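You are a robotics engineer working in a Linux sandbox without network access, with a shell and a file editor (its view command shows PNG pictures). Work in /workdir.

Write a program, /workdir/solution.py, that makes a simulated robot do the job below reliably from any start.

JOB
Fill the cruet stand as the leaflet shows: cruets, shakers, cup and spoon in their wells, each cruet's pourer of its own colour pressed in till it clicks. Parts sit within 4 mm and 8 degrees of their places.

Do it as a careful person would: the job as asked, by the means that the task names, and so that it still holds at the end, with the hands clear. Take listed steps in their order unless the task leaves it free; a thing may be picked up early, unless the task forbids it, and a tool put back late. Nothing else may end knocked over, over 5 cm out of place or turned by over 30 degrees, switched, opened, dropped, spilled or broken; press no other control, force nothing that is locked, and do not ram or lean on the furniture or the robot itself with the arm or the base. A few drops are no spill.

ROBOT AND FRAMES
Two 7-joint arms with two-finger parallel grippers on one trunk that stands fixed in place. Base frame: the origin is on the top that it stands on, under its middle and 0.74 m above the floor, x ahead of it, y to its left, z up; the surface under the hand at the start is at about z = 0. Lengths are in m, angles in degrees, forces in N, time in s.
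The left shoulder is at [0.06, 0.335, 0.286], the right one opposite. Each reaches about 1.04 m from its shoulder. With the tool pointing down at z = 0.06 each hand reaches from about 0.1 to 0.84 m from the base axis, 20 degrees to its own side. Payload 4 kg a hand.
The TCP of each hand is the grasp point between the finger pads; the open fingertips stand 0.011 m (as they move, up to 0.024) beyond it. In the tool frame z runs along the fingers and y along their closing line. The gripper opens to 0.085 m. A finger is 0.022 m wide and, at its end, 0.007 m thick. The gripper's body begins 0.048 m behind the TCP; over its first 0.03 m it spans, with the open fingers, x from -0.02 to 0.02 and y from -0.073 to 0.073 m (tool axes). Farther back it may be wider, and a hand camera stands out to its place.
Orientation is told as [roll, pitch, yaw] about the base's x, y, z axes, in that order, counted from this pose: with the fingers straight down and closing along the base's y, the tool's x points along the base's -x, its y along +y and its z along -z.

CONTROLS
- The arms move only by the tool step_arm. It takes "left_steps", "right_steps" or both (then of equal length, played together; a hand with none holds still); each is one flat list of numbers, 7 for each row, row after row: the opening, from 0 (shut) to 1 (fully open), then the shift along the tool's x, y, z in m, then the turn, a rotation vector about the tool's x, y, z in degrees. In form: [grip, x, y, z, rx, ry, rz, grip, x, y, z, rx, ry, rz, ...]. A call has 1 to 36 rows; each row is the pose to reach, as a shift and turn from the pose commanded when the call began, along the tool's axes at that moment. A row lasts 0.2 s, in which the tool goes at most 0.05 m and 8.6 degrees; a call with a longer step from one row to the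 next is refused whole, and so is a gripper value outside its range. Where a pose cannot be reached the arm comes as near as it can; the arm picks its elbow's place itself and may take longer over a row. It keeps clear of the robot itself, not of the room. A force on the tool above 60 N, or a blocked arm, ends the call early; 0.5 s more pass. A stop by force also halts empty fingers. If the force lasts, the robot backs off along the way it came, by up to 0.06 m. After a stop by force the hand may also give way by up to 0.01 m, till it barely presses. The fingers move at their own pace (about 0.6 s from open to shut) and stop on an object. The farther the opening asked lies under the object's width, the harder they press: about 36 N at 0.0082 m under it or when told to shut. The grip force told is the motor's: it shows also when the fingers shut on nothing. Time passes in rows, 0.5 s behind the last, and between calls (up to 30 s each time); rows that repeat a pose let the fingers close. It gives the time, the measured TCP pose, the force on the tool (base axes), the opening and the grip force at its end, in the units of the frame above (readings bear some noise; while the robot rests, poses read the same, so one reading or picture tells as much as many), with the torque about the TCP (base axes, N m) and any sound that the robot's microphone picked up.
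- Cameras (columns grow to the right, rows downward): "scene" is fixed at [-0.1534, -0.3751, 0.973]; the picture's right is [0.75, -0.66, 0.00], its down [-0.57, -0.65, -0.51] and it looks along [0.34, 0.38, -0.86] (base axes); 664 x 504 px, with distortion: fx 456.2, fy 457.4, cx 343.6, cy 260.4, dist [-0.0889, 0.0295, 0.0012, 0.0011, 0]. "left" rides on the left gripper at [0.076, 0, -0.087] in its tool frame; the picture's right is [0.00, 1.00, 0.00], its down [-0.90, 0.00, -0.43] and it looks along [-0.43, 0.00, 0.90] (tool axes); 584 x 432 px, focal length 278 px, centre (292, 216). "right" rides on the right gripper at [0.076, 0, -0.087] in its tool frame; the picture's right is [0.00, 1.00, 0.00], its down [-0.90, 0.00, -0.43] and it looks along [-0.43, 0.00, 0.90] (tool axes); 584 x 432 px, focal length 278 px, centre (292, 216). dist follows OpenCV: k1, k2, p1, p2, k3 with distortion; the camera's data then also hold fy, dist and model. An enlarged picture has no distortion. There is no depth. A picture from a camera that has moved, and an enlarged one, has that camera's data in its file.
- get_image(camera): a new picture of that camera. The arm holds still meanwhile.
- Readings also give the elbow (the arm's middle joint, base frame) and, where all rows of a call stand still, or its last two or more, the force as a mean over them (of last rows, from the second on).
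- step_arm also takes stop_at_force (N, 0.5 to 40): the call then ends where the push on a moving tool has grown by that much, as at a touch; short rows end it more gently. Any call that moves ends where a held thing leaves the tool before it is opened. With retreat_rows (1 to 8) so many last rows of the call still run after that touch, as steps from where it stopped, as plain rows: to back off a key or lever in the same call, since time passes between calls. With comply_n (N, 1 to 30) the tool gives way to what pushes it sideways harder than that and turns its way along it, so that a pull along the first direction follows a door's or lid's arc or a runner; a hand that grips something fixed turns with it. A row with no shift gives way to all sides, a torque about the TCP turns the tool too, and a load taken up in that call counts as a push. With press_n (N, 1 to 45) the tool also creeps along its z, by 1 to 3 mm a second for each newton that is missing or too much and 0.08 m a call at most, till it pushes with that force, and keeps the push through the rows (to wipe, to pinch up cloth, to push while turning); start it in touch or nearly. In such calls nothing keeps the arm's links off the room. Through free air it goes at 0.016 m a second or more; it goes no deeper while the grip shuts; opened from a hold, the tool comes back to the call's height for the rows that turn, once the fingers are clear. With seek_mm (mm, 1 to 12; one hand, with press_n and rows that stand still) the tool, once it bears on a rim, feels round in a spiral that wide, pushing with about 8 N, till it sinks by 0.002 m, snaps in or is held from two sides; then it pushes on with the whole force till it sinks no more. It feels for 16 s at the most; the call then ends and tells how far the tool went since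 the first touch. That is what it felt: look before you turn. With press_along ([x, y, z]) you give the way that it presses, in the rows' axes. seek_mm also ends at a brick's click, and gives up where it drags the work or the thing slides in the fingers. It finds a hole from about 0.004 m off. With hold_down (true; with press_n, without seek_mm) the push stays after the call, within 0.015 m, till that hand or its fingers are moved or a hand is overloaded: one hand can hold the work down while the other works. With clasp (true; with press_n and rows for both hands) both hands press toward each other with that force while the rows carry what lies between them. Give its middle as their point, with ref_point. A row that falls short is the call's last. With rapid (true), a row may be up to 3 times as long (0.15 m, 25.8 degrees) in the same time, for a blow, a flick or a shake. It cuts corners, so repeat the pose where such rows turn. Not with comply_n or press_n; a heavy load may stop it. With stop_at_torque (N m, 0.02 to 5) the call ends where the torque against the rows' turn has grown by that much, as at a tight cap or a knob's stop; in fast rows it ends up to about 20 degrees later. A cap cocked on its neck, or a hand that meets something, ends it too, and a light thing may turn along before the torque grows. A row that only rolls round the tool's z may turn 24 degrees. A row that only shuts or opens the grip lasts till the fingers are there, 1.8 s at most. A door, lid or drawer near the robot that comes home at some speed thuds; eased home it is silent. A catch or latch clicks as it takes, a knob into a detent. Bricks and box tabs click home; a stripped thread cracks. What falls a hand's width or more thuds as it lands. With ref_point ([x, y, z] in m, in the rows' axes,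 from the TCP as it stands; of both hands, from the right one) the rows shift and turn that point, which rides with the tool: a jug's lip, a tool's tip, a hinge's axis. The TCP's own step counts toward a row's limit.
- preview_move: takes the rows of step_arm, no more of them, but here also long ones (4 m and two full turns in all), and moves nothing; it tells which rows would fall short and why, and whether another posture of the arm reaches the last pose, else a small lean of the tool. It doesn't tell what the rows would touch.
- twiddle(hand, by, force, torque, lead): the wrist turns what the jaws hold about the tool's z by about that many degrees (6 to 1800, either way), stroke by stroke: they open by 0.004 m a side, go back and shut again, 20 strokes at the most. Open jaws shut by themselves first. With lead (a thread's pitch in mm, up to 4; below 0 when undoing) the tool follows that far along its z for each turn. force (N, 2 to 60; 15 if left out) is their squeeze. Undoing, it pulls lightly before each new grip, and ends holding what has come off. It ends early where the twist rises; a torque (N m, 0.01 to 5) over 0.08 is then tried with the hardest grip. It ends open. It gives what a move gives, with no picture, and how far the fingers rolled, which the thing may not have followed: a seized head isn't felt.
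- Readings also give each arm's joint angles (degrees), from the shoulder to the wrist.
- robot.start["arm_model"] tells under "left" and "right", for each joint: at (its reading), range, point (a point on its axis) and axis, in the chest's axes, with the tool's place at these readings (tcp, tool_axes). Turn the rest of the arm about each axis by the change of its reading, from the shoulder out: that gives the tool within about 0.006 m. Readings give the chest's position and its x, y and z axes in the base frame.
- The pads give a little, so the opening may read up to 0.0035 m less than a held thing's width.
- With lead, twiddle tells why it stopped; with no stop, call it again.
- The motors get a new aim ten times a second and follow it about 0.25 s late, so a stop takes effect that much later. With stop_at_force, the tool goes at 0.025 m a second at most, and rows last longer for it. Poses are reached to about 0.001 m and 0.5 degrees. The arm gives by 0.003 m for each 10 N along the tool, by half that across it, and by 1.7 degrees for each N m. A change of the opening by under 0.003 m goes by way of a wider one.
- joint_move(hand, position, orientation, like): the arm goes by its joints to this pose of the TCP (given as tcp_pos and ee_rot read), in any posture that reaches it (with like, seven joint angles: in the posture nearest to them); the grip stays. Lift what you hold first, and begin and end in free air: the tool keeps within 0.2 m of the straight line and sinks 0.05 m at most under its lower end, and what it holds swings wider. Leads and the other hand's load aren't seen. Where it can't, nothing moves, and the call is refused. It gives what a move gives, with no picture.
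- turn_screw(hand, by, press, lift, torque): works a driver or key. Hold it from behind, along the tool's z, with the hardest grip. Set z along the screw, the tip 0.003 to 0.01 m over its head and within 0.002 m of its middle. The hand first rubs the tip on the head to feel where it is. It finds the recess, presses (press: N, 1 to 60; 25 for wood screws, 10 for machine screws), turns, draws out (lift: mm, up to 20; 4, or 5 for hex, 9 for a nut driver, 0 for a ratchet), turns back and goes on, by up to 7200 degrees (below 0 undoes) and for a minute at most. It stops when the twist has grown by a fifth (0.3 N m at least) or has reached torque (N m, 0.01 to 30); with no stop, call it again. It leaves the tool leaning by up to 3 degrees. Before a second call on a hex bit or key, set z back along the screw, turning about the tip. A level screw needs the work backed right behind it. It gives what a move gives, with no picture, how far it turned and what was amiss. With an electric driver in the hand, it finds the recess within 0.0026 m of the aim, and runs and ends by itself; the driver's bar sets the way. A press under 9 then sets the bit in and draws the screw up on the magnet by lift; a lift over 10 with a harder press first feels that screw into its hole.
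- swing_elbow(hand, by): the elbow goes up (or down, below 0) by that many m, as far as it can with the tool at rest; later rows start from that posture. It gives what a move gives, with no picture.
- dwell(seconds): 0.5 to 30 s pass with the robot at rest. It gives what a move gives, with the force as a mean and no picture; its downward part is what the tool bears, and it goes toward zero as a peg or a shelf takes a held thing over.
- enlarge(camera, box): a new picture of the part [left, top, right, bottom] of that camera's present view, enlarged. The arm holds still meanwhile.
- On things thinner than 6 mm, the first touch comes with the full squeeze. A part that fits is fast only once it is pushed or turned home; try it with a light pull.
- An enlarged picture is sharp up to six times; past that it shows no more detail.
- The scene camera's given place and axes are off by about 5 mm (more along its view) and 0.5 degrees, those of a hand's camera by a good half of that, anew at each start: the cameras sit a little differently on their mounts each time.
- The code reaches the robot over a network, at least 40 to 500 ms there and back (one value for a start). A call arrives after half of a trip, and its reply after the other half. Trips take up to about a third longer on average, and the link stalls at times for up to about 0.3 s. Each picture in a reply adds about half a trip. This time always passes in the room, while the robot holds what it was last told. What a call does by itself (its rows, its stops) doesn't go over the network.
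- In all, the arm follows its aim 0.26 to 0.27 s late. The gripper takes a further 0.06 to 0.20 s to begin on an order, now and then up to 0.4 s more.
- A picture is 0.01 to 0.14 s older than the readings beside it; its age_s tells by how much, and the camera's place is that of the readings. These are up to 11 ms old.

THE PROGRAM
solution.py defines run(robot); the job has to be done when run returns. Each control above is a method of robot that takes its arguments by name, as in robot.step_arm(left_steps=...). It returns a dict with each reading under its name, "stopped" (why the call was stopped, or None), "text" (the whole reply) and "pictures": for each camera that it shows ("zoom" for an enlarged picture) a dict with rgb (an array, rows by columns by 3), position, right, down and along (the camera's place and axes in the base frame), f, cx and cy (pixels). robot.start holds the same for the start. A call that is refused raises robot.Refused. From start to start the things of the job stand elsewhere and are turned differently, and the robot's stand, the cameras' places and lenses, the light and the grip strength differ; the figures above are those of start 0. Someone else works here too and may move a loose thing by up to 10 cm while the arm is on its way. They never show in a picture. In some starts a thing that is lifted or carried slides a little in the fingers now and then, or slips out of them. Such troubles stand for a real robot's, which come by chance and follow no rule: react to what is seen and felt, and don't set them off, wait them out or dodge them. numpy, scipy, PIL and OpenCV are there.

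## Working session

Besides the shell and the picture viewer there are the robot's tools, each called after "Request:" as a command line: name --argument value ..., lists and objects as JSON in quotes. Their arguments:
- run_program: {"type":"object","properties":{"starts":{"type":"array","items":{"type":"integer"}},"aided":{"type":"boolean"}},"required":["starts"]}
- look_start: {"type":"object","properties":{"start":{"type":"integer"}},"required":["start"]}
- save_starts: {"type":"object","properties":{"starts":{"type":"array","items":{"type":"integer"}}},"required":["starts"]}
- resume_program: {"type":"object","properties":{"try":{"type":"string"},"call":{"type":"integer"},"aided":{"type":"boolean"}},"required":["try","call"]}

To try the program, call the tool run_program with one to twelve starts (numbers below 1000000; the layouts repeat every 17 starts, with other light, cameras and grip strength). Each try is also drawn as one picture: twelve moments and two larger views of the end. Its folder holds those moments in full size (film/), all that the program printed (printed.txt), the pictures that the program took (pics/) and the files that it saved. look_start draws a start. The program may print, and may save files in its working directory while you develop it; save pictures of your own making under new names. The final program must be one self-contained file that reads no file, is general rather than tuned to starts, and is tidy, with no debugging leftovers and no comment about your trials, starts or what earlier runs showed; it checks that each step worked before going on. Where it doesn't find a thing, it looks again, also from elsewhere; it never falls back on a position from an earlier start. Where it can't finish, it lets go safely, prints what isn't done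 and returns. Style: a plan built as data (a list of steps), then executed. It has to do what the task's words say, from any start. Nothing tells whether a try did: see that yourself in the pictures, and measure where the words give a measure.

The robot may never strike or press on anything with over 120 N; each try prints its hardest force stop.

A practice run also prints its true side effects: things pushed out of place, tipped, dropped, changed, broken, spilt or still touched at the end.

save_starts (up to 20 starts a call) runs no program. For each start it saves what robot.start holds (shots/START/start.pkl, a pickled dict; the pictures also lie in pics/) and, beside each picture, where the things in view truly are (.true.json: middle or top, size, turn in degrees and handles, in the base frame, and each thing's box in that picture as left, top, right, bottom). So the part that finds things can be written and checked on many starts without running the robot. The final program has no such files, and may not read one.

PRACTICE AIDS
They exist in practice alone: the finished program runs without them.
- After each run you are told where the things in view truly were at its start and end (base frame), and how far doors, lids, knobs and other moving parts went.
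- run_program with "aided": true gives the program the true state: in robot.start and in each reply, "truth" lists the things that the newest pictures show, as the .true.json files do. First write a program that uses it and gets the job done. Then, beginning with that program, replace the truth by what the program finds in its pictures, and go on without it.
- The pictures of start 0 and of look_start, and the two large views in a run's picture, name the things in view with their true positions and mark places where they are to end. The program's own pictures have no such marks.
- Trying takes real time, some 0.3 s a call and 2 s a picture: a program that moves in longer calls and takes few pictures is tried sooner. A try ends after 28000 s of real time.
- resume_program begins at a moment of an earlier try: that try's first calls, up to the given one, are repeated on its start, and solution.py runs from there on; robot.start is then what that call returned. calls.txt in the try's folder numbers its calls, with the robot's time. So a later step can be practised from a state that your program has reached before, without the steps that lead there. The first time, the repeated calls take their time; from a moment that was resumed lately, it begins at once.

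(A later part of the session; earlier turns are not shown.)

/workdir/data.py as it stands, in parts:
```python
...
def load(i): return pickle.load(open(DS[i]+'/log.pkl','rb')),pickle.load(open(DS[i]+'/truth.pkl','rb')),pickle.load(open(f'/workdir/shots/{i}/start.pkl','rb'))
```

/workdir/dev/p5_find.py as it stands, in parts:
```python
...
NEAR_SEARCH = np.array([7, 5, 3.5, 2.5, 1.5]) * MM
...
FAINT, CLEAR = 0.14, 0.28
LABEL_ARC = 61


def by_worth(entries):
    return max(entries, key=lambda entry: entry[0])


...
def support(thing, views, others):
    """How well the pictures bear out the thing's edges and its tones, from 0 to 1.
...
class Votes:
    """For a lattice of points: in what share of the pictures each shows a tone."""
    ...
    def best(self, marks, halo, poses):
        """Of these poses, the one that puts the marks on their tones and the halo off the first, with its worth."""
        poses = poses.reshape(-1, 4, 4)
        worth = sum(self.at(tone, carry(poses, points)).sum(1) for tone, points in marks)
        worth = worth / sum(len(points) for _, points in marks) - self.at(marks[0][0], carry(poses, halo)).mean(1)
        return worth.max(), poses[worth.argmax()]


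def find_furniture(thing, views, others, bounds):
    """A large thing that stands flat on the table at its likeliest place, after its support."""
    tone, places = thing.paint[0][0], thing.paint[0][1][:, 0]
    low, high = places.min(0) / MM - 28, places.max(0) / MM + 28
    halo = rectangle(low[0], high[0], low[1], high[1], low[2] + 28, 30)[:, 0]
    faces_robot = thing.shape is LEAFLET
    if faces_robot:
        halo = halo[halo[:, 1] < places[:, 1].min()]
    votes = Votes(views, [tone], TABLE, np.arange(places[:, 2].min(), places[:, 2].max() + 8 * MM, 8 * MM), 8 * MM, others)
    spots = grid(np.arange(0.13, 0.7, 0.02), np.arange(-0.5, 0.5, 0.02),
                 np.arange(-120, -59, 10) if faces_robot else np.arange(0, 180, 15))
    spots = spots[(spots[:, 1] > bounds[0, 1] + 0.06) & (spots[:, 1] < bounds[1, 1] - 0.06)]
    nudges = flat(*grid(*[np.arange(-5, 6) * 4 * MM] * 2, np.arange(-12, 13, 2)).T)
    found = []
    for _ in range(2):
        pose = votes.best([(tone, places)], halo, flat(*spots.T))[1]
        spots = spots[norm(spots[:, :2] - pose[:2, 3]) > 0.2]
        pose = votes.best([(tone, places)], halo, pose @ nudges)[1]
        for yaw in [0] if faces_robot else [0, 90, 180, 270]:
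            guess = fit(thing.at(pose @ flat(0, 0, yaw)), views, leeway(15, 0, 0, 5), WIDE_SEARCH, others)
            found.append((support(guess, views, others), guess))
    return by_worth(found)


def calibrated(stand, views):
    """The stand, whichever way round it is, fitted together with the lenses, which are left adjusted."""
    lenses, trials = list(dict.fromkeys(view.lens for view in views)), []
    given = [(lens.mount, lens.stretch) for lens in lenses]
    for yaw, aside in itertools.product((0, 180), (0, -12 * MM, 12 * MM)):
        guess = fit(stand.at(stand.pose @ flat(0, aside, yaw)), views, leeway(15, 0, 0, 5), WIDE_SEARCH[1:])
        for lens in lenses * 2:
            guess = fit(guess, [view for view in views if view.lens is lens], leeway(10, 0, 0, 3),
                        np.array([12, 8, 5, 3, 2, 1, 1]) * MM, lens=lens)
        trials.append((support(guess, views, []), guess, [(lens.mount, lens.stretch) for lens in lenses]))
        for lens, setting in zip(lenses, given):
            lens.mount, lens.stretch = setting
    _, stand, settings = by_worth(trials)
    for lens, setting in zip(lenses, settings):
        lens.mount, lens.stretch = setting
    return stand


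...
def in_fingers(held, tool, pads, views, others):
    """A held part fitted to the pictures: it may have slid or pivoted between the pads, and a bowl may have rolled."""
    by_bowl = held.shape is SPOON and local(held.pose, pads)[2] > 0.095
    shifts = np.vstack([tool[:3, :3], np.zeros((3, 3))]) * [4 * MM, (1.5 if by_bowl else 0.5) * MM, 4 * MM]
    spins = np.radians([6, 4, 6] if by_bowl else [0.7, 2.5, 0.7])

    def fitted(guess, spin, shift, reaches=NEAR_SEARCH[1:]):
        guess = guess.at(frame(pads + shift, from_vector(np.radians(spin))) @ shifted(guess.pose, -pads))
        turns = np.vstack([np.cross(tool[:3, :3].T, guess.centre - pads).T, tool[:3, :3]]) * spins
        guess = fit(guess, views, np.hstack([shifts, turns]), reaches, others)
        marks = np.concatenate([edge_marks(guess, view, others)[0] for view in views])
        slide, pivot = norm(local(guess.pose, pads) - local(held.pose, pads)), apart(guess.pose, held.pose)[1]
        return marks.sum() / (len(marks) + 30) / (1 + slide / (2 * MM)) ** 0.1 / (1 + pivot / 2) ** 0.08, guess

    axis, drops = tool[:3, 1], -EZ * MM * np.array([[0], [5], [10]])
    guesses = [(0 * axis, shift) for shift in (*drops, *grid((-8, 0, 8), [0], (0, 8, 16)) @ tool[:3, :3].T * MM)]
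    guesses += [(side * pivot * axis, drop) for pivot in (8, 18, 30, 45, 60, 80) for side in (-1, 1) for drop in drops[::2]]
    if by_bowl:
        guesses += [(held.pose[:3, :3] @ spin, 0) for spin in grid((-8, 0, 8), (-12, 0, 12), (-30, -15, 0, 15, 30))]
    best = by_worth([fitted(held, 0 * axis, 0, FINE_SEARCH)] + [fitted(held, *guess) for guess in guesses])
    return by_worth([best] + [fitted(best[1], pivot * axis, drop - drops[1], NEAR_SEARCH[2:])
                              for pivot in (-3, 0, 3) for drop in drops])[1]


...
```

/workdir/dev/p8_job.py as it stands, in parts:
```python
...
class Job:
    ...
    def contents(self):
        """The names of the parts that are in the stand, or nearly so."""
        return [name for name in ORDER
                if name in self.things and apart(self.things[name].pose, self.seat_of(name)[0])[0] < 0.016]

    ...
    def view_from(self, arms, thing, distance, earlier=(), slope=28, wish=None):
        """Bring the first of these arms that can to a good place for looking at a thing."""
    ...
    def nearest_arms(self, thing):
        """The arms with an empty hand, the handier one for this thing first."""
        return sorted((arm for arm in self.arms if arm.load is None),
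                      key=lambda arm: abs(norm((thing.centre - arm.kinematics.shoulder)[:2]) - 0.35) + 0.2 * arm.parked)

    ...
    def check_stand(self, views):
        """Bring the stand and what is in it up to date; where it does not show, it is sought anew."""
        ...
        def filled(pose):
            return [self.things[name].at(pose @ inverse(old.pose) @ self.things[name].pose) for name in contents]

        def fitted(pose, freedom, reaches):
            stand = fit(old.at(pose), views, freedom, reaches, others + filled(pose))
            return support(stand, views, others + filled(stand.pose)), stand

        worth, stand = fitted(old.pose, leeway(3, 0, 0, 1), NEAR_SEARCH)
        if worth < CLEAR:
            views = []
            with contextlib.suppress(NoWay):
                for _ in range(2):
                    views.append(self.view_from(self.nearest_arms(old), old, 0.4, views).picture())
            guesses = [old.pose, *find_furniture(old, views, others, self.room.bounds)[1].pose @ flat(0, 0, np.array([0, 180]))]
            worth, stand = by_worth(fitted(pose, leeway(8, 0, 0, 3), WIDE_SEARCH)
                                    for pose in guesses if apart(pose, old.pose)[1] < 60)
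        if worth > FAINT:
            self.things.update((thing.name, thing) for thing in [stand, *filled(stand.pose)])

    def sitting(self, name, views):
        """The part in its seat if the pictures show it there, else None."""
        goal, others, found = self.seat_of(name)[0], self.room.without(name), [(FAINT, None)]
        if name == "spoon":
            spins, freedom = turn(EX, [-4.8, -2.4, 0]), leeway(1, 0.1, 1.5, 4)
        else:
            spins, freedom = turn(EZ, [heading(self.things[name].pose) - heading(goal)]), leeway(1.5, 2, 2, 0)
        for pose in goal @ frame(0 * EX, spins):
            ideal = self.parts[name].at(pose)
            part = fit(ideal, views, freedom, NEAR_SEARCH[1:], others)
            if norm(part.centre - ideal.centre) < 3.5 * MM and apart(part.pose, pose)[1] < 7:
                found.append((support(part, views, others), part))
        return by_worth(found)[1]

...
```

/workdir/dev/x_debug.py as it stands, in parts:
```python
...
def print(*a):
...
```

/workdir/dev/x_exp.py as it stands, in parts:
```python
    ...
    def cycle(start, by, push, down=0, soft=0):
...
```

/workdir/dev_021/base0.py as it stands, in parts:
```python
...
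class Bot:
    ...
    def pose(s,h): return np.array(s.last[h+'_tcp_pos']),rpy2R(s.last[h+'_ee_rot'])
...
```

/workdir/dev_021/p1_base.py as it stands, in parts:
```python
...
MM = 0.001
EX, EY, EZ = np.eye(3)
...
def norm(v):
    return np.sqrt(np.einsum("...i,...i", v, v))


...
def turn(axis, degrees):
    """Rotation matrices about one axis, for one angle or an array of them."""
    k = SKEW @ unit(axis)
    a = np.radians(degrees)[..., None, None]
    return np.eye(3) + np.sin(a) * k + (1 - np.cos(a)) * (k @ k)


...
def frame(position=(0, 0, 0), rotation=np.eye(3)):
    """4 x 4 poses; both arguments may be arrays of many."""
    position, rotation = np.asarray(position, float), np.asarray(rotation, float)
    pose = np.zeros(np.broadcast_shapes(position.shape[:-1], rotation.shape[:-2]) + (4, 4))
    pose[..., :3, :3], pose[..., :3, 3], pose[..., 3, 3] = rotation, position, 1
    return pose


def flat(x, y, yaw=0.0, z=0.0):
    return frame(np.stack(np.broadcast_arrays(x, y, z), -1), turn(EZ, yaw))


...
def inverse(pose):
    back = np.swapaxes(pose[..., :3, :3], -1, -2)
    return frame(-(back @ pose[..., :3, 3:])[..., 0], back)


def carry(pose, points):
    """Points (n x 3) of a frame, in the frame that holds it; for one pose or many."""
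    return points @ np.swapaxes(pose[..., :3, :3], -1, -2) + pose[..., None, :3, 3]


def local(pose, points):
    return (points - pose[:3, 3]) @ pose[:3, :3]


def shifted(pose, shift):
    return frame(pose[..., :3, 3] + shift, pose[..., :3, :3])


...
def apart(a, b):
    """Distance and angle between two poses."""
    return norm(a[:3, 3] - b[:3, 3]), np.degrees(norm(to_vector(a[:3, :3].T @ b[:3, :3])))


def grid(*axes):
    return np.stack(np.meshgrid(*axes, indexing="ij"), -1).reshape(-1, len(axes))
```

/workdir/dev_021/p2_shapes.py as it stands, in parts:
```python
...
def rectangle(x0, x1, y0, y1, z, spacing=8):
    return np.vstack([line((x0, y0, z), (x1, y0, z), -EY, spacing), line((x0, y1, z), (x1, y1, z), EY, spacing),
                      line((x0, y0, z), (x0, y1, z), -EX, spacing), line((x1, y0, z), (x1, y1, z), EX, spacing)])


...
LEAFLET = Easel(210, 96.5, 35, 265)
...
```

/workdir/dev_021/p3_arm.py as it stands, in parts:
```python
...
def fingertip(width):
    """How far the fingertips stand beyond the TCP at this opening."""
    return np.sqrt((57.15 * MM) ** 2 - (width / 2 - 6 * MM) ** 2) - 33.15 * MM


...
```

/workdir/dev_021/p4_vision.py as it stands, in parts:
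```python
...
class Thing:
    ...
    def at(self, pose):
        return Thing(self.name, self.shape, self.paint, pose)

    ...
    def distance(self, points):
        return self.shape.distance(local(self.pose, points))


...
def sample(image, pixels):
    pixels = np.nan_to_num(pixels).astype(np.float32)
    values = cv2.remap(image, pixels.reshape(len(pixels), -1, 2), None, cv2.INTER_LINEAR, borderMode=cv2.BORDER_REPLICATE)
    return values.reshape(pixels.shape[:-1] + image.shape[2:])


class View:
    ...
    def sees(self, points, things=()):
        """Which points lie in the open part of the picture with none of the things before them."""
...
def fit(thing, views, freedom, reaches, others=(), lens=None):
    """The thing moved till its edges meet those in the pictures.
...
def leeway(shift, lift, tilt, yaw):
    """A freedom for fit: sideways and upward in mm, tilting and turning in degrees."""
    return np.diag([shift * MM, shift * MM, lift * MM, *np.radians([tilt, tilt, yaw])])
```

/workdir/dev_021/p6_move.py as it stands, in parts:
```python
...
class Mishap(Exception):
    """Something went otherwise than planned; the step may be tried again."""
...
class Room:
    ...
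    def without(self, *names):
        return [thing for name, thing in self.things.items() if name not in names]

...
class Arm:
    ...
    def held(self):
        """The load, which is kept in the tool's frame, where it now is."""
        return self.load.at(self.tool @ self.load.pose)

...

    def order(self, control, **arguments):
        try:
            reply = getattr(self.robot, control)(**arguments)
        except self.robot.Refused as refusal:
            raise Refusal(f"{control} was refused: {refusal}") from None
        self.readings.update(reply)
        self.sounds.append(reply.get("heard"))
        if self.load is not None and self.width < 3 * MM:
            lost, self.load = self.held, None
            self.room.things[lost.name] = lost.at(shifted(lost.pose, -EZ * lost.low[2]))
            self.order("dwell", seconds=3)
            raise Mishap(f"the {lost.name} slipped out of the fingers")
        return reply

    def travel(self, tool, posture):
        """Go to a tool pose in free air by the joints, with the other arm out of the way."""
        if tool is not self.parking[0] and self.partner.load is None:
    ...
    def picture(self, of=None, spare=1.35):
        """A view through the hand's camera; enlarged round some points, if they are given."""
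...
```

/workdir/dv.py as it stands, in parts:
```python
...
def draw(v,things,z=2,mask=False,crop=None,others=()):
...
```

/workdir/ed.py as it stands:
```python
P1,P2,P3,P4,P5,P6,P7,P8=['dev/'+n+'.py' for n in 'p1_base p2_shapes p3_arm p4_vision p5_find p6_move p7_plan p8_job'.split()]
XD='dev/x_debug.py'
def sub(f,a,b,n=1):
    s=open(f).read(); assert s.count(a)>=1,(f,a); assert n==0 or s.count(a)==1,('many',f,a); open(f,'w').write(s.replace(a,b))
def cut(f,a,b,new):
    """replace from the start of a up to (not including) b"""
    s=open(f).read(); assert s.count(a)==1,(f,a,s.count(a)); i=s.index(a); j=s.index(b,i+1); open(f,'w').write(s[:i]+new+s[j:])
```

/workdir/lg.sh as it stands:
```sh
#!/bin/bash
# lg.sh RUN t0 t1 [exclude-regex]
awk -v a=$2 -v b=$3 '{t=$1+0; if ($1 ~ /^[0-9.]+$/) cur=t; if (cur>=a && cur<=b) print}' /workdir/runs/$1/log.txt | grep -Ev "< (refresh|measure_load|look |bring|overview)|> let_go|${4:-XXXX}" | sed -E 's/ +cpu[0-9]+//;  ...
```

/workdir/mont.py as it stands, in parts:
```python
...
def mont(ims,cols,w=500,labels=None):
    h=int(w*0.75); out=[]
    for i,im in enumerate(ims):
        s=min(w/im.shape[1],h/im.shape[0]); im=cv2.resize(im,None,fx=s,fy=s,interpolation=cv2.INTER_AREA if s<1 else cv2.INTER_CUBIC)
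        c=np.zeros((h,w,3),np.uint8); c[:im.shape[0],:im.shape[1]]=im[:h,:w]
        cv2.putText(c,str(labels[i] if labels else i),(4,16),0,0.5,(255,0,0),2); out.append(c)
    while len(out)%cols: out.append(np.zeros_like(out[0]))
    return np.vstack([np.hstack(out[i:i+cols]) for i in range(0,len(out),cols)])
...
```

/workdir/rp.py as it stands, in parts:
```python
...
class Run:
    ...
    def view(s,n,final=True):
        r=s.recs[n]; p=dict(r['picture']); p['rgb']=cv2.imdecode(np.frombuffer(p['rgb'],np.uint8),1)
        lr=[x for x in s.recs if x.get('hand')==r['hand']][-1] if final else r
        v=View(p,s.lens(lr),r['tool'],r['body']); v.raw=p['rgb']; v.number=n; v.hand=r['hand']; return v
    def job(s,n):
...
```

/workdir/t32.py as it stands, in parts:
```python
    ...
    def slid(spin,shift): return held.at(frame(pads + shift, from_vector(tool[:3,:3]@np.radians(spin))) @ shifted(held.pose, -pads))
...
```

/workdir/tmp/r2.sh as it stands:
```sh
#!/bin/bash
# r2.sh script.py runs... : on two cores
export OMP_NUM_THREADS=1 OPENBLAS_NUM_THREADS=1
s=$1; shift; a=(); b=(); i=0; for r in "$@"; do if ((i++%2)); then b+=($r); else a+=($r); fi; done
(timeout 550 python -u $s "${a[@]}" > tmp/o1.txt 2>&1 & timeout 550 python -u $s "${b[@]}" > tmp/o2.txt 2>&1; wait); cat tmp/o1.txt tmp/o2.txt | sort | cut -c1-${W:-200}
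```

```bash
cd /workdir && for s in 52 54 55 56 57 60 62; do echo "== $s"; awk '$1>200' runs/021_start$s/log.txt | grep -B3 -A3 "find_furniture" | grep "support stand\|find_furn" | sed -E 's/ +/ /g' | cut -c1-90; done; ./lg.sh 021_start58 960 1100 "support|refresh|check_stand|< look" | cut -c1-150
```

```text
== 52
1660.0 support stand@[277. -97. 19.] [] 0.00
1683.3 find_furniture [v192] [0.13,stand@[ 288. -120. 19.]]
1683.3 support stand@[277. -98. 19.] [v192] 0.32
1683.3 support stand@[ 286. -120. 19.] [v192] 0.15
== 54
1721.1 support stand@[230. 10. 19.] [v232,v233,v234,v235] 0.18
1730.4 find_furniture [v236,v237] [0.08,stand@[223. 4. 19.]]
1730.4 support stand@[230. 10. 19.] [v236,v237] 0.19
1730.4 support stand@[224. 7. 19.] [v236,v237] 0.12
1772.6 support stand@[230. 10. 19.] [v241..v246] 0.28
1786.0 find_furniture [v247,v248] [0.10,stand@[230. 10. 19.]]
1786.0 support stand@[230. 10. 19.] [v247,v248] 0.17
1786.0 support stand@[230. 10. 19.] [v247,v248] 0.17
== 55
1717.0 support stand@[316. 58. 19.] [v193,v194,v195,v196] 0.27
1728.1 find_furniture [v197,v198] [0.11,stand@[309. 56. 19.]]
1728.1 support stand@[316. 58. 19.] [v197,v198] 0.22
1728.1 support stand@[316. 58. 19.] [v197,v198] 0.23
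== 56
1442.2 support stand@[259. 22. 19.] [v168,v170] 0.27
1484.8 find_furniture [v171,v172] [0.12,stand@[260. 31. 19.]]
1484.8 support stand@[260. 22. 19.] [v171,v172] 0.30
1484.8 support stand@[260. 31. 19.] [v171,v172] 0.22
== 57
1435.3 support stand@[350. 39. 19.] [v161] 0.18
1449.9 find_furniture [v163,v164] [0.23,stand@[350. 39. 19.]]
1449.9 support stand@[350. 39. 19.] [v163,v164] 0.45
1449.9 support stand@[350. 39. 19.] [v163,v164] 0.45
== 60
1607.3 support stand@[235. 22. 19.] [v159,v160,v161,v162] 0.24
1620.8 find_furniture [v163,v164] [0.13,stand@[233. 22. 19.]]
1620.8 support stand@[235. 22. 19.] [v163,v164] 0.21
1620.8 support stand@[235. 22. 19.] [v163,v164] 0.21
== 62
1107.2 support stand@[285. -59. 19.] [v147] 0.28
1114.0 find_furniture [v149,v150] [0.22,stand@[286. -59. 19.]]
1114.0 support stand@[286. -59. 19.] [v149,v150] 0.38
1114.0 support stand@[286. -59. 19.] [v149,v150] 0.38
1507.4 support stand@[287. -59. 19.] [v191,v192,v193,v194] 0.18
1518.3 find_furniture [v195,v196] [0.07,stand@[286. -74. 19.]]
1518.3 support stand@[286. -59. 19.] [v195,v196] 0.16
1518.3 support stand@[286. -74. 19.] [v195,v196] 0.08
1545.6 support stand@[286. -59. 19.] [v202] 0.24
1554.0 find_furniture [v204,v205] [0.09,stand@[275. -60. 19.]]
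1554.0 support stand@[286. -59. 19.] [v204,v205] 0.17
1554.0 support stand@[286. -59. 19.] [v204,v205] 0.17
 964.4 call 547 {f5} [192.4 -28.3 39.6] F [0.7, -0.3, 0.6] w39.3 
 966.9 < close_on right = None
 970.3 call 550 {f15} [192.1 -28.5 89.4] F [0.1, -1.0, -0.4] w26.4 
 970.3 > put right None
 970.3 < choose_place right = [Place(c1.1 [349. 50. 117.] yaw-43),[oil cruet]]
 972.5 call 551 joint_move {} [231.3 -8.9 118.6] F [0.3, 0.3, -0.2] w0.0 STOP stopped (right hand): the held thing left the tool; the commanded pose i
 976.3 PRINT the green pourer slipped out of the fingers
 976.3 > free_hands
 979.2 call 553 {f15} [231.8 -9.3 158.5] F [-0.1, -0.6, 0.0] w0.0 
 979.2 > bring green pourer False
 979.2 > look green pourer
 991.8 polish [v114,v115,v116,v117] [0.03,green pourer@[232. -11. 33.]]
 991.8 find_part [v114,v115,v116,v117] [0.55,green pourer@[200. -26. 29.]]
1001.2 polish [v114..v119] [0.53,green pourer@[200. -26. 29.]]
1001.2 < way green pourer@[200. -26. 29.] = Pick(right c2.3 slant0 w27 z39 restNone)
1001.2 > grip green pourer@[200. -26. 29.] Pick(right c2.3 slant0 w27 z39 restNone) [v114..v119]
1020.0 call 581 {f5} [200.3 -26.6 39.3] F [-0.7, 0.3, 0.1] w38.7 
1022.7 < close_on right = None
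1026.1 call 584 {f15} [200.6 -26.3 89.3] F [-0.1, -0.5, -0.3] w26.6 
1026.1 > put right None
1026.1 < choose_place right = [Place(c0.7 [350. 50. 117.] yaw-73),[oil cruet]]
1042.1 load v123 best 0.00 moved [0.2 0.1 0. ] 0.4deg w26.6 green pourer@[350. 50. 196.] 
1042.1 > lower right P[350. 50. 117.] 0.01
1051.6 call 599 {f12} [350.4 50.8 157.7] F [0.1, -0.4, 1.1] w26.6 heard:snap STOP touch
1051.6 < lower = True
1056.9 < put = True
1056.9 < sitting green pourer = green pourer@[350. 50. 147.]
1056.9 > bring purple pourer True
1056.9 > look purple pourer
1076.3 polish [v126,v127,v128,v129] [0.54,purple pourer@[456. 10. 29.]]
1076.3 < way purple pourer@[456. 10. 29.] = Pick(left c1.8 slant0 w27 z39 restNone)
1076.3 > grip purple pourer@[456. 10. 29.] Pick(left c1.8 slant0 w27 z39 restNone) [v126,v127,v128,v129]
1095.6 call 627 {f5} [455.7 9.4 39.4] F [0.3, 0.3, -0.2] w39.3 
1098.3 < close_on left = None
```

```bash
cd /workdir && python rp.py 021_start61 116 117 118 && cat t34.py | head -40; cat dev/p2_shapes.py | sed -n 1,125p
```

```text
from t29 import *
E=[]
for run,n,R,j,arm,T,piv in cases(sys.argv[1:]):
    held,tool=arm.held,arm.tool; pads=carry(tool,EZ[None]*(fingertip(arm.width)-5*MM))[0]
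    t0=time.process_time(); f=in_fingers(held,tool,pads,[R.view(n-2),R.view(n-1)],j.room.without()); e=error(f,T); E.append((*e,time.process_time()-t0))
    if e[0]>2 or e[1]>2.5: print(run[-7:],n,held.name[:6],'pred e%.1f t%.1f'%error(held,T),'e%.1f t%.1f'%e)
print(np.mean(np.minimum(E,5),0))


# ---------------------------------------------------------------- shapes (given in mm)
# An outline is an array (n, 3, 3): for each point its place, its tangent and its outward side.
# A patch is an array (n, 2, 3): points of a surface and their normals.

def ring(count):
    return turn(EZ, np.arange(count) * 360 / count) @ EX


def circle(x, y, z, radius, side=1):
    out = ring(int(np.clip(1.6 * radius, 8, 40)))
    return np.stack([(out * radius + [x, y, z]) * MM, np.cross(EZ, out), side * out], 1)


def line(a, b, out, spacing=8):
    a, b = np.array(a, float), np.array(b, float)
    count = max(2, round(norm(b - a) / spacing))
    places = a + (b - a) * ((np.arange(count) + 0.5) / count)[:, None]
    return np.stack(np.broadcast_arrays(places * MM, unit(b - a), np.array(out, float)), 1)


def rectangle(x0, x1, y0, y1, z, spacing=8):
    return np.vstack([line((x0, y0, z), (x1, y0, z), -EY, spacing), line((x0, y1, z), (x1, y1, z), EY, spacing),
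                      line((x0, y0, z), (x0, y1, z), -EX, spacing), line((x1, y0, z), (x1, y1, z), EX, spacing)])


def patch(places, normals):
    return np.stack(np.broadcast_arrays(np.asarray(places) * MM, np.asarray(normals, float)), 1)


def disc(z, radius):
    return patch(np.vstack([ring(3) * radius * 0.3, ring(9) * radius * 0.8]) + EZ * z, EZ)


def moved(pose, marks):
    """An outline or a patch of a frame, in the frame that holds it."""
    marks = marks @ pose[:3, :3].T
    marks[:, 0] += pose[:3, 3]
    return marks


def beyond(*gaps):
    """Signed distance to a box or cylinder, from the gaps along its own axes."""
    outside = np.sqrt(sum(np.maximum(g, 0) ** 2 for g in gaps))
    return outside + np.minimum(np.maximum.reduce(gaps), 0)


class Shape:
    """A solid, known by its signed distance, points on its skin, and its edges."""

    def __init__(self, skin, edges):
        self.skin, self.edges = skin, edges
        self.centre = (skin.min(0) + skin.max(0)) / 2
        self.reach = norm(skin - self.centre).max()

    def contains(self, p):
        return self.distance(p) < -0.3 * MM

    def outline(self, eye):
        return self.edges


class Blocks(Shape):
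    """Boxes (x0, x1, y0, y1, z0, z1) with upright holes (x, y, radius, floor) in the last one's top."""

    def __init__(self, boxes, holes=(), edges=()):
        top = boxes[-1][5]
        spans = np.reshape(boxes, (-1, 3, 2)) * MM
        self.middles, self.halves = spans.mean(2), (spans[..., 1] - spans[..., 0]) / 2
        self.holes = np.reshape(holes, (-1, 4)) * MM
        super().__init__(np.vstack([grid(*span) for span in spans]), np.vstack(
            [rectangle(*box[:4], box[5]) for box in boxes] + [circle(x, y, top, r, -1) for x, y, r, _ in holes]
            + list(edges)))

    def distance(self, p):
        gap = np.minimum.reduce([beyond(*np.moveaxis(np.abs(p - m) - h, -1, 0))
                                 for m, h in zip(self.middles, self.halves)])
        inside = gap < 0
        if inside.any() and len(self.holes):
            p = p[inside][:, None]
            room = np.minimum(self.holes[:, 2] - norm(p[..., :2] - self.holes[:, :2]), p[..., 2] - self.holes[:, 3])
            gap[inside] = np.maximum(gap[inside], room.max(1))
        return gap


class Easel(Shape):
    """A sheet that leans back on a prop; its face is towards -y."""

    def __init__(self, half_width, half_depth, ridge, height):
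        feet = [(x, y, 0) for x in (-half_width, half_width) for y in (-half_depth, half_depth)]
        tops = [(x, ridge, height) for x in (-half_width, half_width)]
        super().__init__(np.array(feet + tops) * MM, np.vstack(
            [line(feet[0], feet[2], -EY), line(feet[0], tops[0], -EX), line(feet[2], tops[1], EX)]))
        self.planes = ConvexHull(self.skin).equations
        self.face = patch([np.add((x, -half_depth, 0), np.array([0, ridge + half_depth, height]) * up)
                           for x in np.linspace(15 - half_width, half_width - 15, 14) for up in (0.03, 0.2, 0.4)],
                          unit([0, -height, ridge + half_depth]))

    def distance(self, p):
        return (p @ self.planes[:, :3].T + self.planes[:, 3]).max(-1)


class Round(Shape):
    """A turned shape: a profile of (height, radius) and its sharp rims (height, radius, side)."""

    def __init__(self, profile, rims):
        self.z, self.r = np.transpose(profile) * MM
        self.height = self.z[-1] - self.z[0]
        self.levels = np.arange(self.z[0] + MM, self.z[-1], self.height / 26)
        heights = np.union1d(self.z, self.levels[2::5])
        skin = ring(12) * self.radius(heights)[:, None, None] + EZ * heights[:, None, None]
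        super().__init__(skin.reshape(-1, 3), np.vstack([circle(0, 0, *rim) for rim in rims]))

    def radius(self, z):
        return np.interp(z, self.z, self.r, left=0, right=0)

    def slope(self, z):
        return (np.interp(z + 0.3 * MM, self.z, self.r) - np.interp(z - 0.3 * MM, self.z, self.r)) / (0.6 * MM)

    def band(self, *heights):
        """The patch all round at these heights."""
        return np.vstack([patch(ring(8) * self.radius(z * MM) / MM + EZ * z, unit(ring(8) - EZ * self.slope(z * MM)))
                          for z in heights])
```

View /workdir/tmp/m.png

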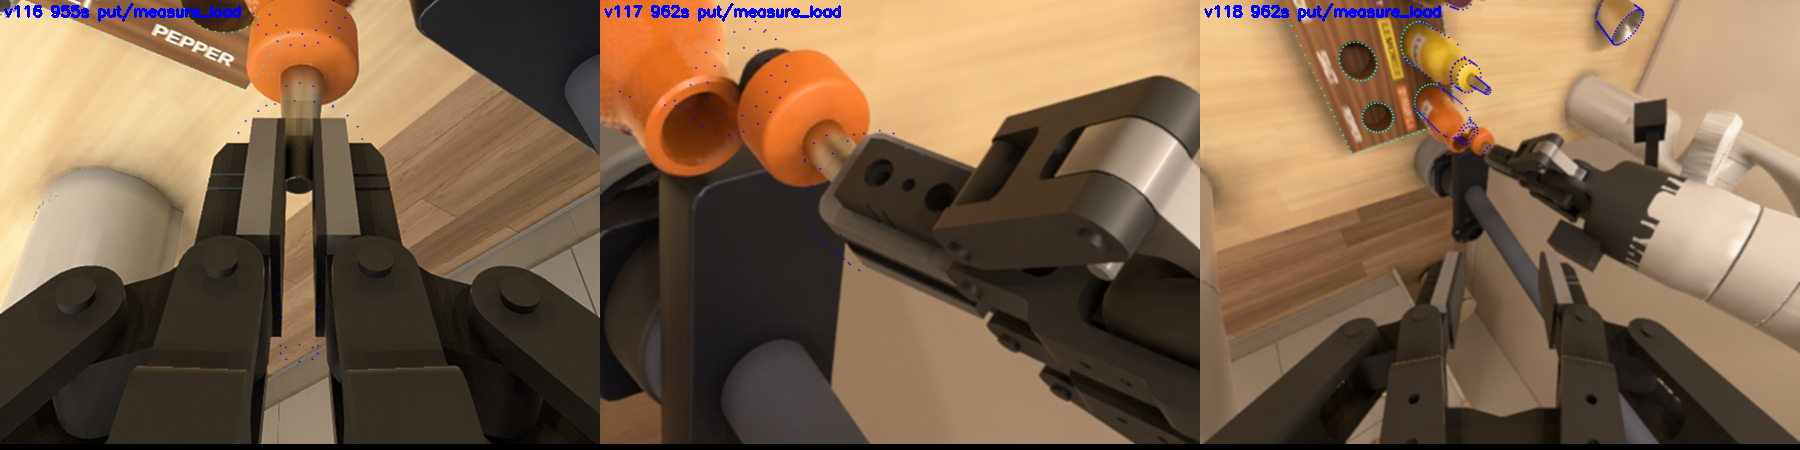

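```bash
cd /workdir && cat > tmp/e4.py <<'EOF'
from ed import *
sub(P6, '''    def order(self, control, **arguments):
        try:
''', '''    def slid(self):
        """The load as far down as it must have slid for the fingers to have closed so far."""
        pads = grid(np.linspace(-10, 10, 5) * MM, [-self.width / 2, self.width / 2], fingertip(self.width) - np.arange(0, 36, 4) * MM)
        slides = np.arange(40)[:, None] * MM * -self.tool[2, :3]
        fits = self.load.distance(pads - slides[:, None]).min(1) > -MM
        return self.load.at(shifted(self.load.pose, slides[fits.argmax()]))

    def order(self, control, **arguments):
        width = self.width
        try:
''')
sub(P6, '''            raise Mishap(f"the {lost.name} slipped out of the fingers")
        return reply
''', '''            raise Mishap(f"the {lost.name} slipped out of the fingers")
        if self.load is not None and self.width < width - 4.5 * MM:
            self.load = self.slid()
        return reply
''')
sub(P5, "-EZ * MM * np.array([[0], [5], [10]])\n    guesses = [(0 * axis, shift) for shift in (*drops, *grid",
        "-EZ * MM * np.array([[0], [5], [10]])\n    guesses = [(0 * axis, shift) for shift in (*drops, *drops - EZ * 15 * MM, *grid")
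EOF
PYTHONPATH=. python tmp/e4.py; cat > t51.py <<'EOF'
from rp import *
R=Run('021_start61'); j=R.job(116); a=[a for a in j.arms if a.load is not None][0]
h0=a.held; a.load=a.slid(); print('slide',(a.held.centre-h0.centre)*1e3)
tool=a.tool; pads=carry(tool,EZ[None]*(fingertip(a.width)-5*MM))[0]
V=[R.view(116),R.view(117)]
f=in_fingers(a.held,tool,pads,V,j.room.without()); print('fit',(f.centre-h0.centre)*1e3,apart(f.pose,h0.pose)[1])
g=in_fingers(h0,tool,pads,V,j.room.without()); print('fit without',(g.centre-h0.centre)*1e3)
cv2.imwrite('tmp/m.png',mont([draw(v,[f]) for v in V],2,500))
EOF
python t51.py; python t34.py $(ls runs | grep -E "^019_") 2>&1 | tail -8; sed -n 1,60p dev/p4_vision.py | head -5; grep -n "def fit" -A48 dev/p4_vision.py
```

```text
slide [  0.   0. -14.]
fit [  0.99  -2.55 -32.99] 4.62998788286132
fit without [ 2.2  -3.52  2.83]
[0.7  0.4  0.48]


# ---------------------------------------------------------------- pictures

class Thing:
178:def fit(thing, views, freedom, reaches, others=(), lens=None):
179-    """The thing moved till its edges meet those in the pictures.
180-
181-    freedom holds one shift and turn (base axes, about the thing's centre) in each column, as large as
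182-    is likely. The edges are sought within each of the reaches in turn. A given lens is adjusted too.
183-    """
184-    lens_freedom = np.array([4 * MM] * 3 + [0.01] * 3 + [0.01]) if lens else np.zeros(0)
185-    gone = np.zeros(freedom.shape[1] + len(lens_freedom))
186-    for reach in reaches:
187-        rates, misses, weights, scales = [], [], [], []
188-        for view in views:
189-            places, pixels, normals, density = view.outline(thing, others)
190-            if not len(places):
191-                continue
192-            span = np.maximum(reach * density, 1.5)
193-            miss, clear = view.edge_near(pixels, normals, span)
194-            radial = np.sum(normals * (pixels - view.middle), 1)
195-            slope = np.column_stack([normals, -radial / view.f]) * density[:, None]
196-            pull = slope @ view.pose[:3, :3].T
197-            rate = np.hstack([pull, np.cross(places - thing.centre, pull)]) @ freedom
198-            if lens:
199-                own = np.column_stack([-slope, -np.cross(local(view.pose, places), slope), radial])
200-                rate = np.hstack([rate, own * lens_freedom * (view.lens is lens)])
201-            rates.append(rate), misses.append(miss), scales.append(0.3 * span)
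202-            weights.append(clear / (1.0 + (0.3 * span) ** 2))
203-        if not rates:
204-            break
205-        rates, misses, weights, scales = map(np.concatenate, (rates, misses, weights, scales))
206-        step = np.zeros(len(gone))
207-        for softness in (3, 1.5, 1, 1):
208-            trust = weights / (1 + ((misses - rates @ step) / (softness * scales)) ** 2) ** 2
209-            step = np.linalg.solve((rates.T * trust) @ rates + np.eye(len(gone)), (rates.T * trust) @ misses - gone)
210-        gone += step
211-        twist = freedom @ step[:freedom.shape[1]]
212-        thing = thing.spun(from_vector(twist[3:]), twist[:3])
213-        if lens:
214-            change = step[freedom.shape[1]:] * lens_freedom
215-            lens.mount = lens.mount @ frame(change[:3], from_vector(change[3:6]))
216-            lens.stretch *= 1 + change[6]
217-    return thing
218-
219-
220-def leeway(shift, lift, tilt, yaw):
221-    """A freedom for fit: sideways and upward in mm, tilting and turning in degrees."""
222-    return np.diag([shift * MM, shift * MM, lift * MM, *np.radians([tilt, tilt, yaw])])
```

View /workdir/tmp/m.png

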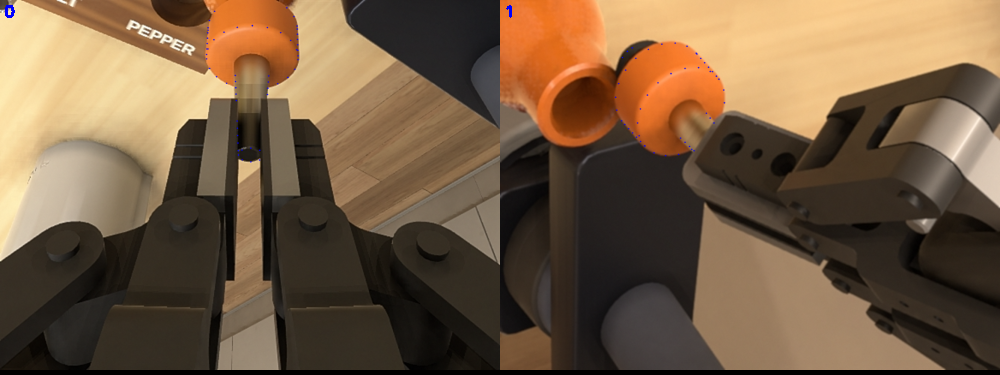

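```bash
cd /workdir && cat > tmp/e5.py <<'EOF'
from ed import *
cut(P6, '''        pads = grid(np.linspace(-10, 10, 5) * MM, [-self.width''', '''        return self.load.at(shifted(self.load.pose, slides[fits''', '''        pad = grid(np.linspace(-10, 10, 9) * MM, [0], fingertip(self.width) - np.arange(0, 36, 3) * MM)
        slides = np.arange(40)[:, None] * MM * -self.tool[2, :3]
        fits = sum(self.load.distance(pad + side * self.width * EY - slides[:, None]).min(1) for side in (-0.5, 0.5)) > -0.8 * MM
''')
EOF
PYTHONPATH=. python tmp/e5.py; python t51.py; cat > t52.py <<'EOF'
# moved stand: perturb the belief, see whether check_stand recovers from two wide views
from rp import *
for name in sys.argv[1:]:
    R=Run(name); rng=np.random.default_rng(1); out=[]
    cand=[n for n,r in enumerate(R.recs[:-1]) if r['kind']=='view' and r['clock']>200 and r['picture']['f']<400]
    for lo,hi in ((2,5),(6,10),(11,12)):
        pool=[n for n in cand if lo<=len(R.recs[n]['seated'])<=hi and not R.recs[n]['loads']]
        good=[]
        for n in pool:
            j=R.job(n); v=R.view(n); st=j.things['stand']
            if v.sees(st.skin).mean()>0.8 and 0.3<norm(v.pose[:3,3]-st.centre)<0.55: good.append((n,v))
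        pairs=[(a,b) for a,b in zip(good,good[1:]) if R.recs[a[0]]['seated']==R.recs[b[0]]['seated']]
        for k in rng.permutation(len(pairs))[:2]:
            (n,a),(m,b)=pairs[k]; j=R.job(m); true=j.things['stand'].pose; ang=rng.uniform(0,360)
            D=frame(turn(EZ,ang)@EX*rng.uniform(0.04,0.1))@true@flat(0,0,rng.uniform(-15,15))@inverse(true)
            for c in ['stand',*j.contents()]: j.things[c]=j.things[c].at(D@j.things[c].pose)
            it=itertools.cycle([a,b])
            class A: picture=lambda s,*x: next(it)
            j.view_from=lambda *x,**k: A(); t=time.time(); j.check_stand([a])
            e=apart(j.things['stand'].pose,true); out.append('%d:%.0f/%.0f'%(len(j.contents()),e[0]*1e3,e[1]))
    print(name[-2:],*out,'%.1fs'%(time.time()-t),flush=True)
EOF
tmp/r2.sh t52.py $(ls runs | grep -E "^(021)_")
```

```text
slide [  0.   0. -24.]
fit [  1.17  -2.7  -32.77] 3.5652616008485336
fit without [ 2.2  -3.52  2.83]
51 12:0/0 12:65/10 0.3s
52 4:1/0 4:0/0 12:7/0 0.4s
53 12:0/0 0.5s
54 4:0/0 10:0/0 10:0/0 12:58/1 12:0/0 0.3s
55 12:0/0 12:4/0 0.3s
56 4:0/0 4:16/0 12:11/0 12:10/0 0.4s
57 4:1/0 9:0/0 12:10/0 0.4s
58 4:0/0 4:0/0 1.1s
59 4:0/0 12:13/0 12:11/1 0.3s
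60 12:1/0 0.4s
61 4:10/1 4:11/2 12:0/0 0.3s
62 9:1/0 9:0/0 12:85/1 12:0/0 0.4s
```

```bash
cd /workdir && cat > tmp/e6.py <<'EOF'
from ed import *
cut(P5, '''def find_furniture(thing, views, others, bounds):''', '''    faces_robot = thing.shape is LEAFLET''', '''def fringe(places):
    """Points a little outside the flat patch that these places sample."""
    low, high = places.min(0) / MM - 28, places.max(0) / MM + 28
    return rectangle(low[0], high[0], low[1], high[1], low[2] + 28, 30)[:, 0]


def find_furniture(thing, views, others, bounds):
    """A large thing that stands flat on the table at its likeliest place, after its support."""
    tone, places = thing.paint[0][0], thing.paint[0][1][:, 0]
    halo = fringe(places)
''')
sub(P5, '''    nudges = flat(*grid(*[np.arange(-5, 6) * 4 * MM] * 2, np.arange(-12, 13, 2)).T)
''', '')
sub(P5, "halo, pose @ nudges)[1]", "halo, pose @ NUDGES)[1]")
sub(P5, "LABEL_ARC = 61\n", "LABEL_ARC = 61\nNUDGES = flat(*grid(*[np.arange(-5, 6) * 4 * MM] * 2, np.arange(-12, 13, 2)).T)\n")
sub(P5, '''def calibrated(stand, views):''', '''def find_pushed(stand, contents, views, others):
    """The likeliest pose of a stand that may have been pushed aside with what is in it."""
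    marks = [(tone, local(stand.pose, carry(thing.pose, patches[:, 0])))
             for thing in (stand, *contents) for tone, patches in thing.paint[:1] if tone != "steel"]
    region = stand.centre[:2] + np.array([[-0.36], [0.36]])
    votes = Votes(views, list(dict(marks)), region, np.arange(22, 160, 4) * MM, 4 * MM, others)
    halo, pushes = fringe(marks[0][1]), grid(*[np.arange(-10, 11) * 16 * MM] * 2, [0])
    pose = by_worth(votes.best(marks, halo, stand.pose @ flat(*pushes.T[:2], yaw)) for yaw in range(-48, 49, 8))[1]
    return votes.best(marks, halo, pose @ NUDGES)[1]


def calibrated(stand, views):''')
cut(P8, '''        def fitted(pose, freedom, reaches):''', '''    def sitting(self, name, views):''', '''        def fitted(pose, freedom, reaches):
            return fit(old.at(pose), views, freedom, reaches, others + filled(pose))

        def judged(stand):
            group = [stand, *filled(stand.pose)]
            supports = [support(thing, views, others + [mate for mate in group if mate is not thing]) for thing in group]
            return (supports[0] + max(supports)) / 2, stand

        stand = fitted(old.pose, leeway(3, 0, 0, 1), NEAR_SEARCH)
        if (worth := support(stand, views, others + filled(stand.pose))) < CLEAR:
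            views = []
            with contextlib.suppress(NoWay):
                for _ in range(2):
                    views.append(self.view_from(self.nearest_arms(old), old, 0.4, views).picture())
            pushed = find_pushed(old, filled(old.pose), views, others)
            guesses = [old.pose, *pushed @ flat(*grid(*[(-8 * MM, 0, 8 * MM)] * 2, [0]).T)]
            worth, stand = by_worth(judged(fitted(pose, leeway(6, 0, 0, 3), NEAR_SEARCH)) for pose in guesses)
        if worth > FAINT:
            self.things.update((thing.name, thing) for thing in [stand, *filled(stand.pose)])

''')
EOF
PYTHONPATH=. python tmp/e6.py; grep -n "def flat" -A8 dev/p1_base.py; sed -i 's/for lo,hi in ((2,5),(6,10),(11,12))/for lo,hi in ((0,1),(2,5),(6,10),(11,12))/; s/rng.permutation(len(pairs))\[:2\]/rng.permutation(len(pairs))[:3]/' t52.py; tmp/r2.sh t52.py $(ls runs | grep -E "^(021|019)_" | grep -v start34)
```

```text
62:def flat(x, y, yaw=0.0, z=0.0):
63-    return frame(np.stack(np.broadcast_arrays(x, y, z), -1), turn(EZ, yaw))
64-
65-
66-def heading(pose):
67-    return np.degrees(np.arctan2(pose[..., 1, 0], pose[..., 0, 0]))
68-
69-
70-def inverse(pose):
35 12:0/0 11:0/0 11:0/0 1.1s
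36 8:1/0 8:1/0 1.2s
37 4:0/0 10:1/0 10:1/0 10:1/0 12:0/0 12:0/0 12:0/0 0.9s
38 4:0/0 7:0/0 7:0/0 7:0/0 0.8s
41 6:1/0 12:7/3 12:0/0 12:0/0 0.9s
42 4:0/0 4:0/0 4:0/0 11:17/10 11:0/0 11:0/0 0.8s
44 11:0/0 12:0/0 0.9s
46 10:0/0 12:1/0 0.9s
47 5:0/0 12:0/0 0.9s
49 4:0/0 4:0/0 12:6/3 12:0/0 12:0/0 0.9s
50 4:23/3 12:30/11 12:1/0 1.0s
51 12:0/0 12:0/0 0.9s
52 4:1/0 4:0/0 12:5/2 0.8s
53 12:0/0 1.0s
54 4:0/0 10:0/0 10:0/0 10:0/0 12:0/0 12:0/0 12:0/0 0.8s
55 12:0/0 12:0/0 12:0/0 0.9s
56 4:0/0 4:0/0 4:0/0 12:0/0 12:0/0 12:0/0 0.8s
57 4:5/2 9:1/0 12:19/10 0.9s
58 4:0/0 4:0/0 1.2s
59 4:7/4 12:14/8 12:0/0 12:0/0 0.8s
60 12:1/0 0.8s
61 4:0/0 4:0/0 12:0/0 0.8s
62 9:0/0 9:0/0 12:1/0 12:0/0 12:1/1 0.8s
```

```bash
cd /workdir && cat > tmp/e7.py <<'EOF'
from ed import *
cut(P8, '''            pushed = find_pushed(old''', '''        if worth > FAINT:
            self.things.update((thing.name, thing) for thing in [stand, *filled''', '''            pose = find_pushed(old, filled(old.pose), views, others)
            for _ in range(3):
                guesses = [old.pose, *pose @ flat(*grid([0], (-8 * MM, 0, 8 * MM), (-7, 0, 7)).T)]
                worth, stand = by_worth(judged(fitted(guess, leeway(8, 0, 0, 4), NEAR_SEARCH)) for guess in guesses)
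                pose = stand.pose
''')
EOF
PYTHONPATH=. python tmp/e7.py; python - <<'EOF'
s=open('t52.py').read()
s=s.replace("from rp import *\n","from rp import *\nimport dv\n_fp=dv.find_pushed\ndef fp(*a):\n    global RAW\n    RAW=_fp(*a); return RAW\ndv.find_pushed=fp\n")
s=s.replace("out.append('%d:%.0f/%.0f'%(len(j.contents()),e[0]*1e3,e[1]))","out.append('.' if e[0]<2e-3 else '%d(v%d,%d):%.0f/%.0f raw%s/%.0f'%(len(j.contents()),n,m,e[0]*1e3,e[1],np.round(local(true,RAW[:3,3])[:2]*1e3),apart(RAW,true)[1]))")
open('t52.py','w').write(s)
EOF
tmp/r2.sh t52.py $(ls runs | grep -E "^(021|019)_" | grep -v start34)
```

```text
35 . . . 2.1s
36 . . 1.9s
37 . . . . . . . 2.1s
38 . . . . 1.7s
41 . . . . 2.1s
42 . . . . . . 2.0s
44 . . 1.8s
46 . . 2.0s
47 . . 2.0s
49 . . . . . 2.1s
50 . 12(v204,210):21/11 raw[  0. -29.]/12 . 2.1s
51 . . 2.0s
52 . . . 1.9s
53 . 2.1s
54 . . . . . . . 1.9s
55 . . . 2.1s
56 . . . . . . 1.9s
57 . . 12(v200,208):8/1 raw[  4. -26.]/11 2.2s
58 . . 1.7s
59 . . . . 1.9s
60 . 1.8s
61 . . . 1.8s
62 . . . . . 1.8s
```

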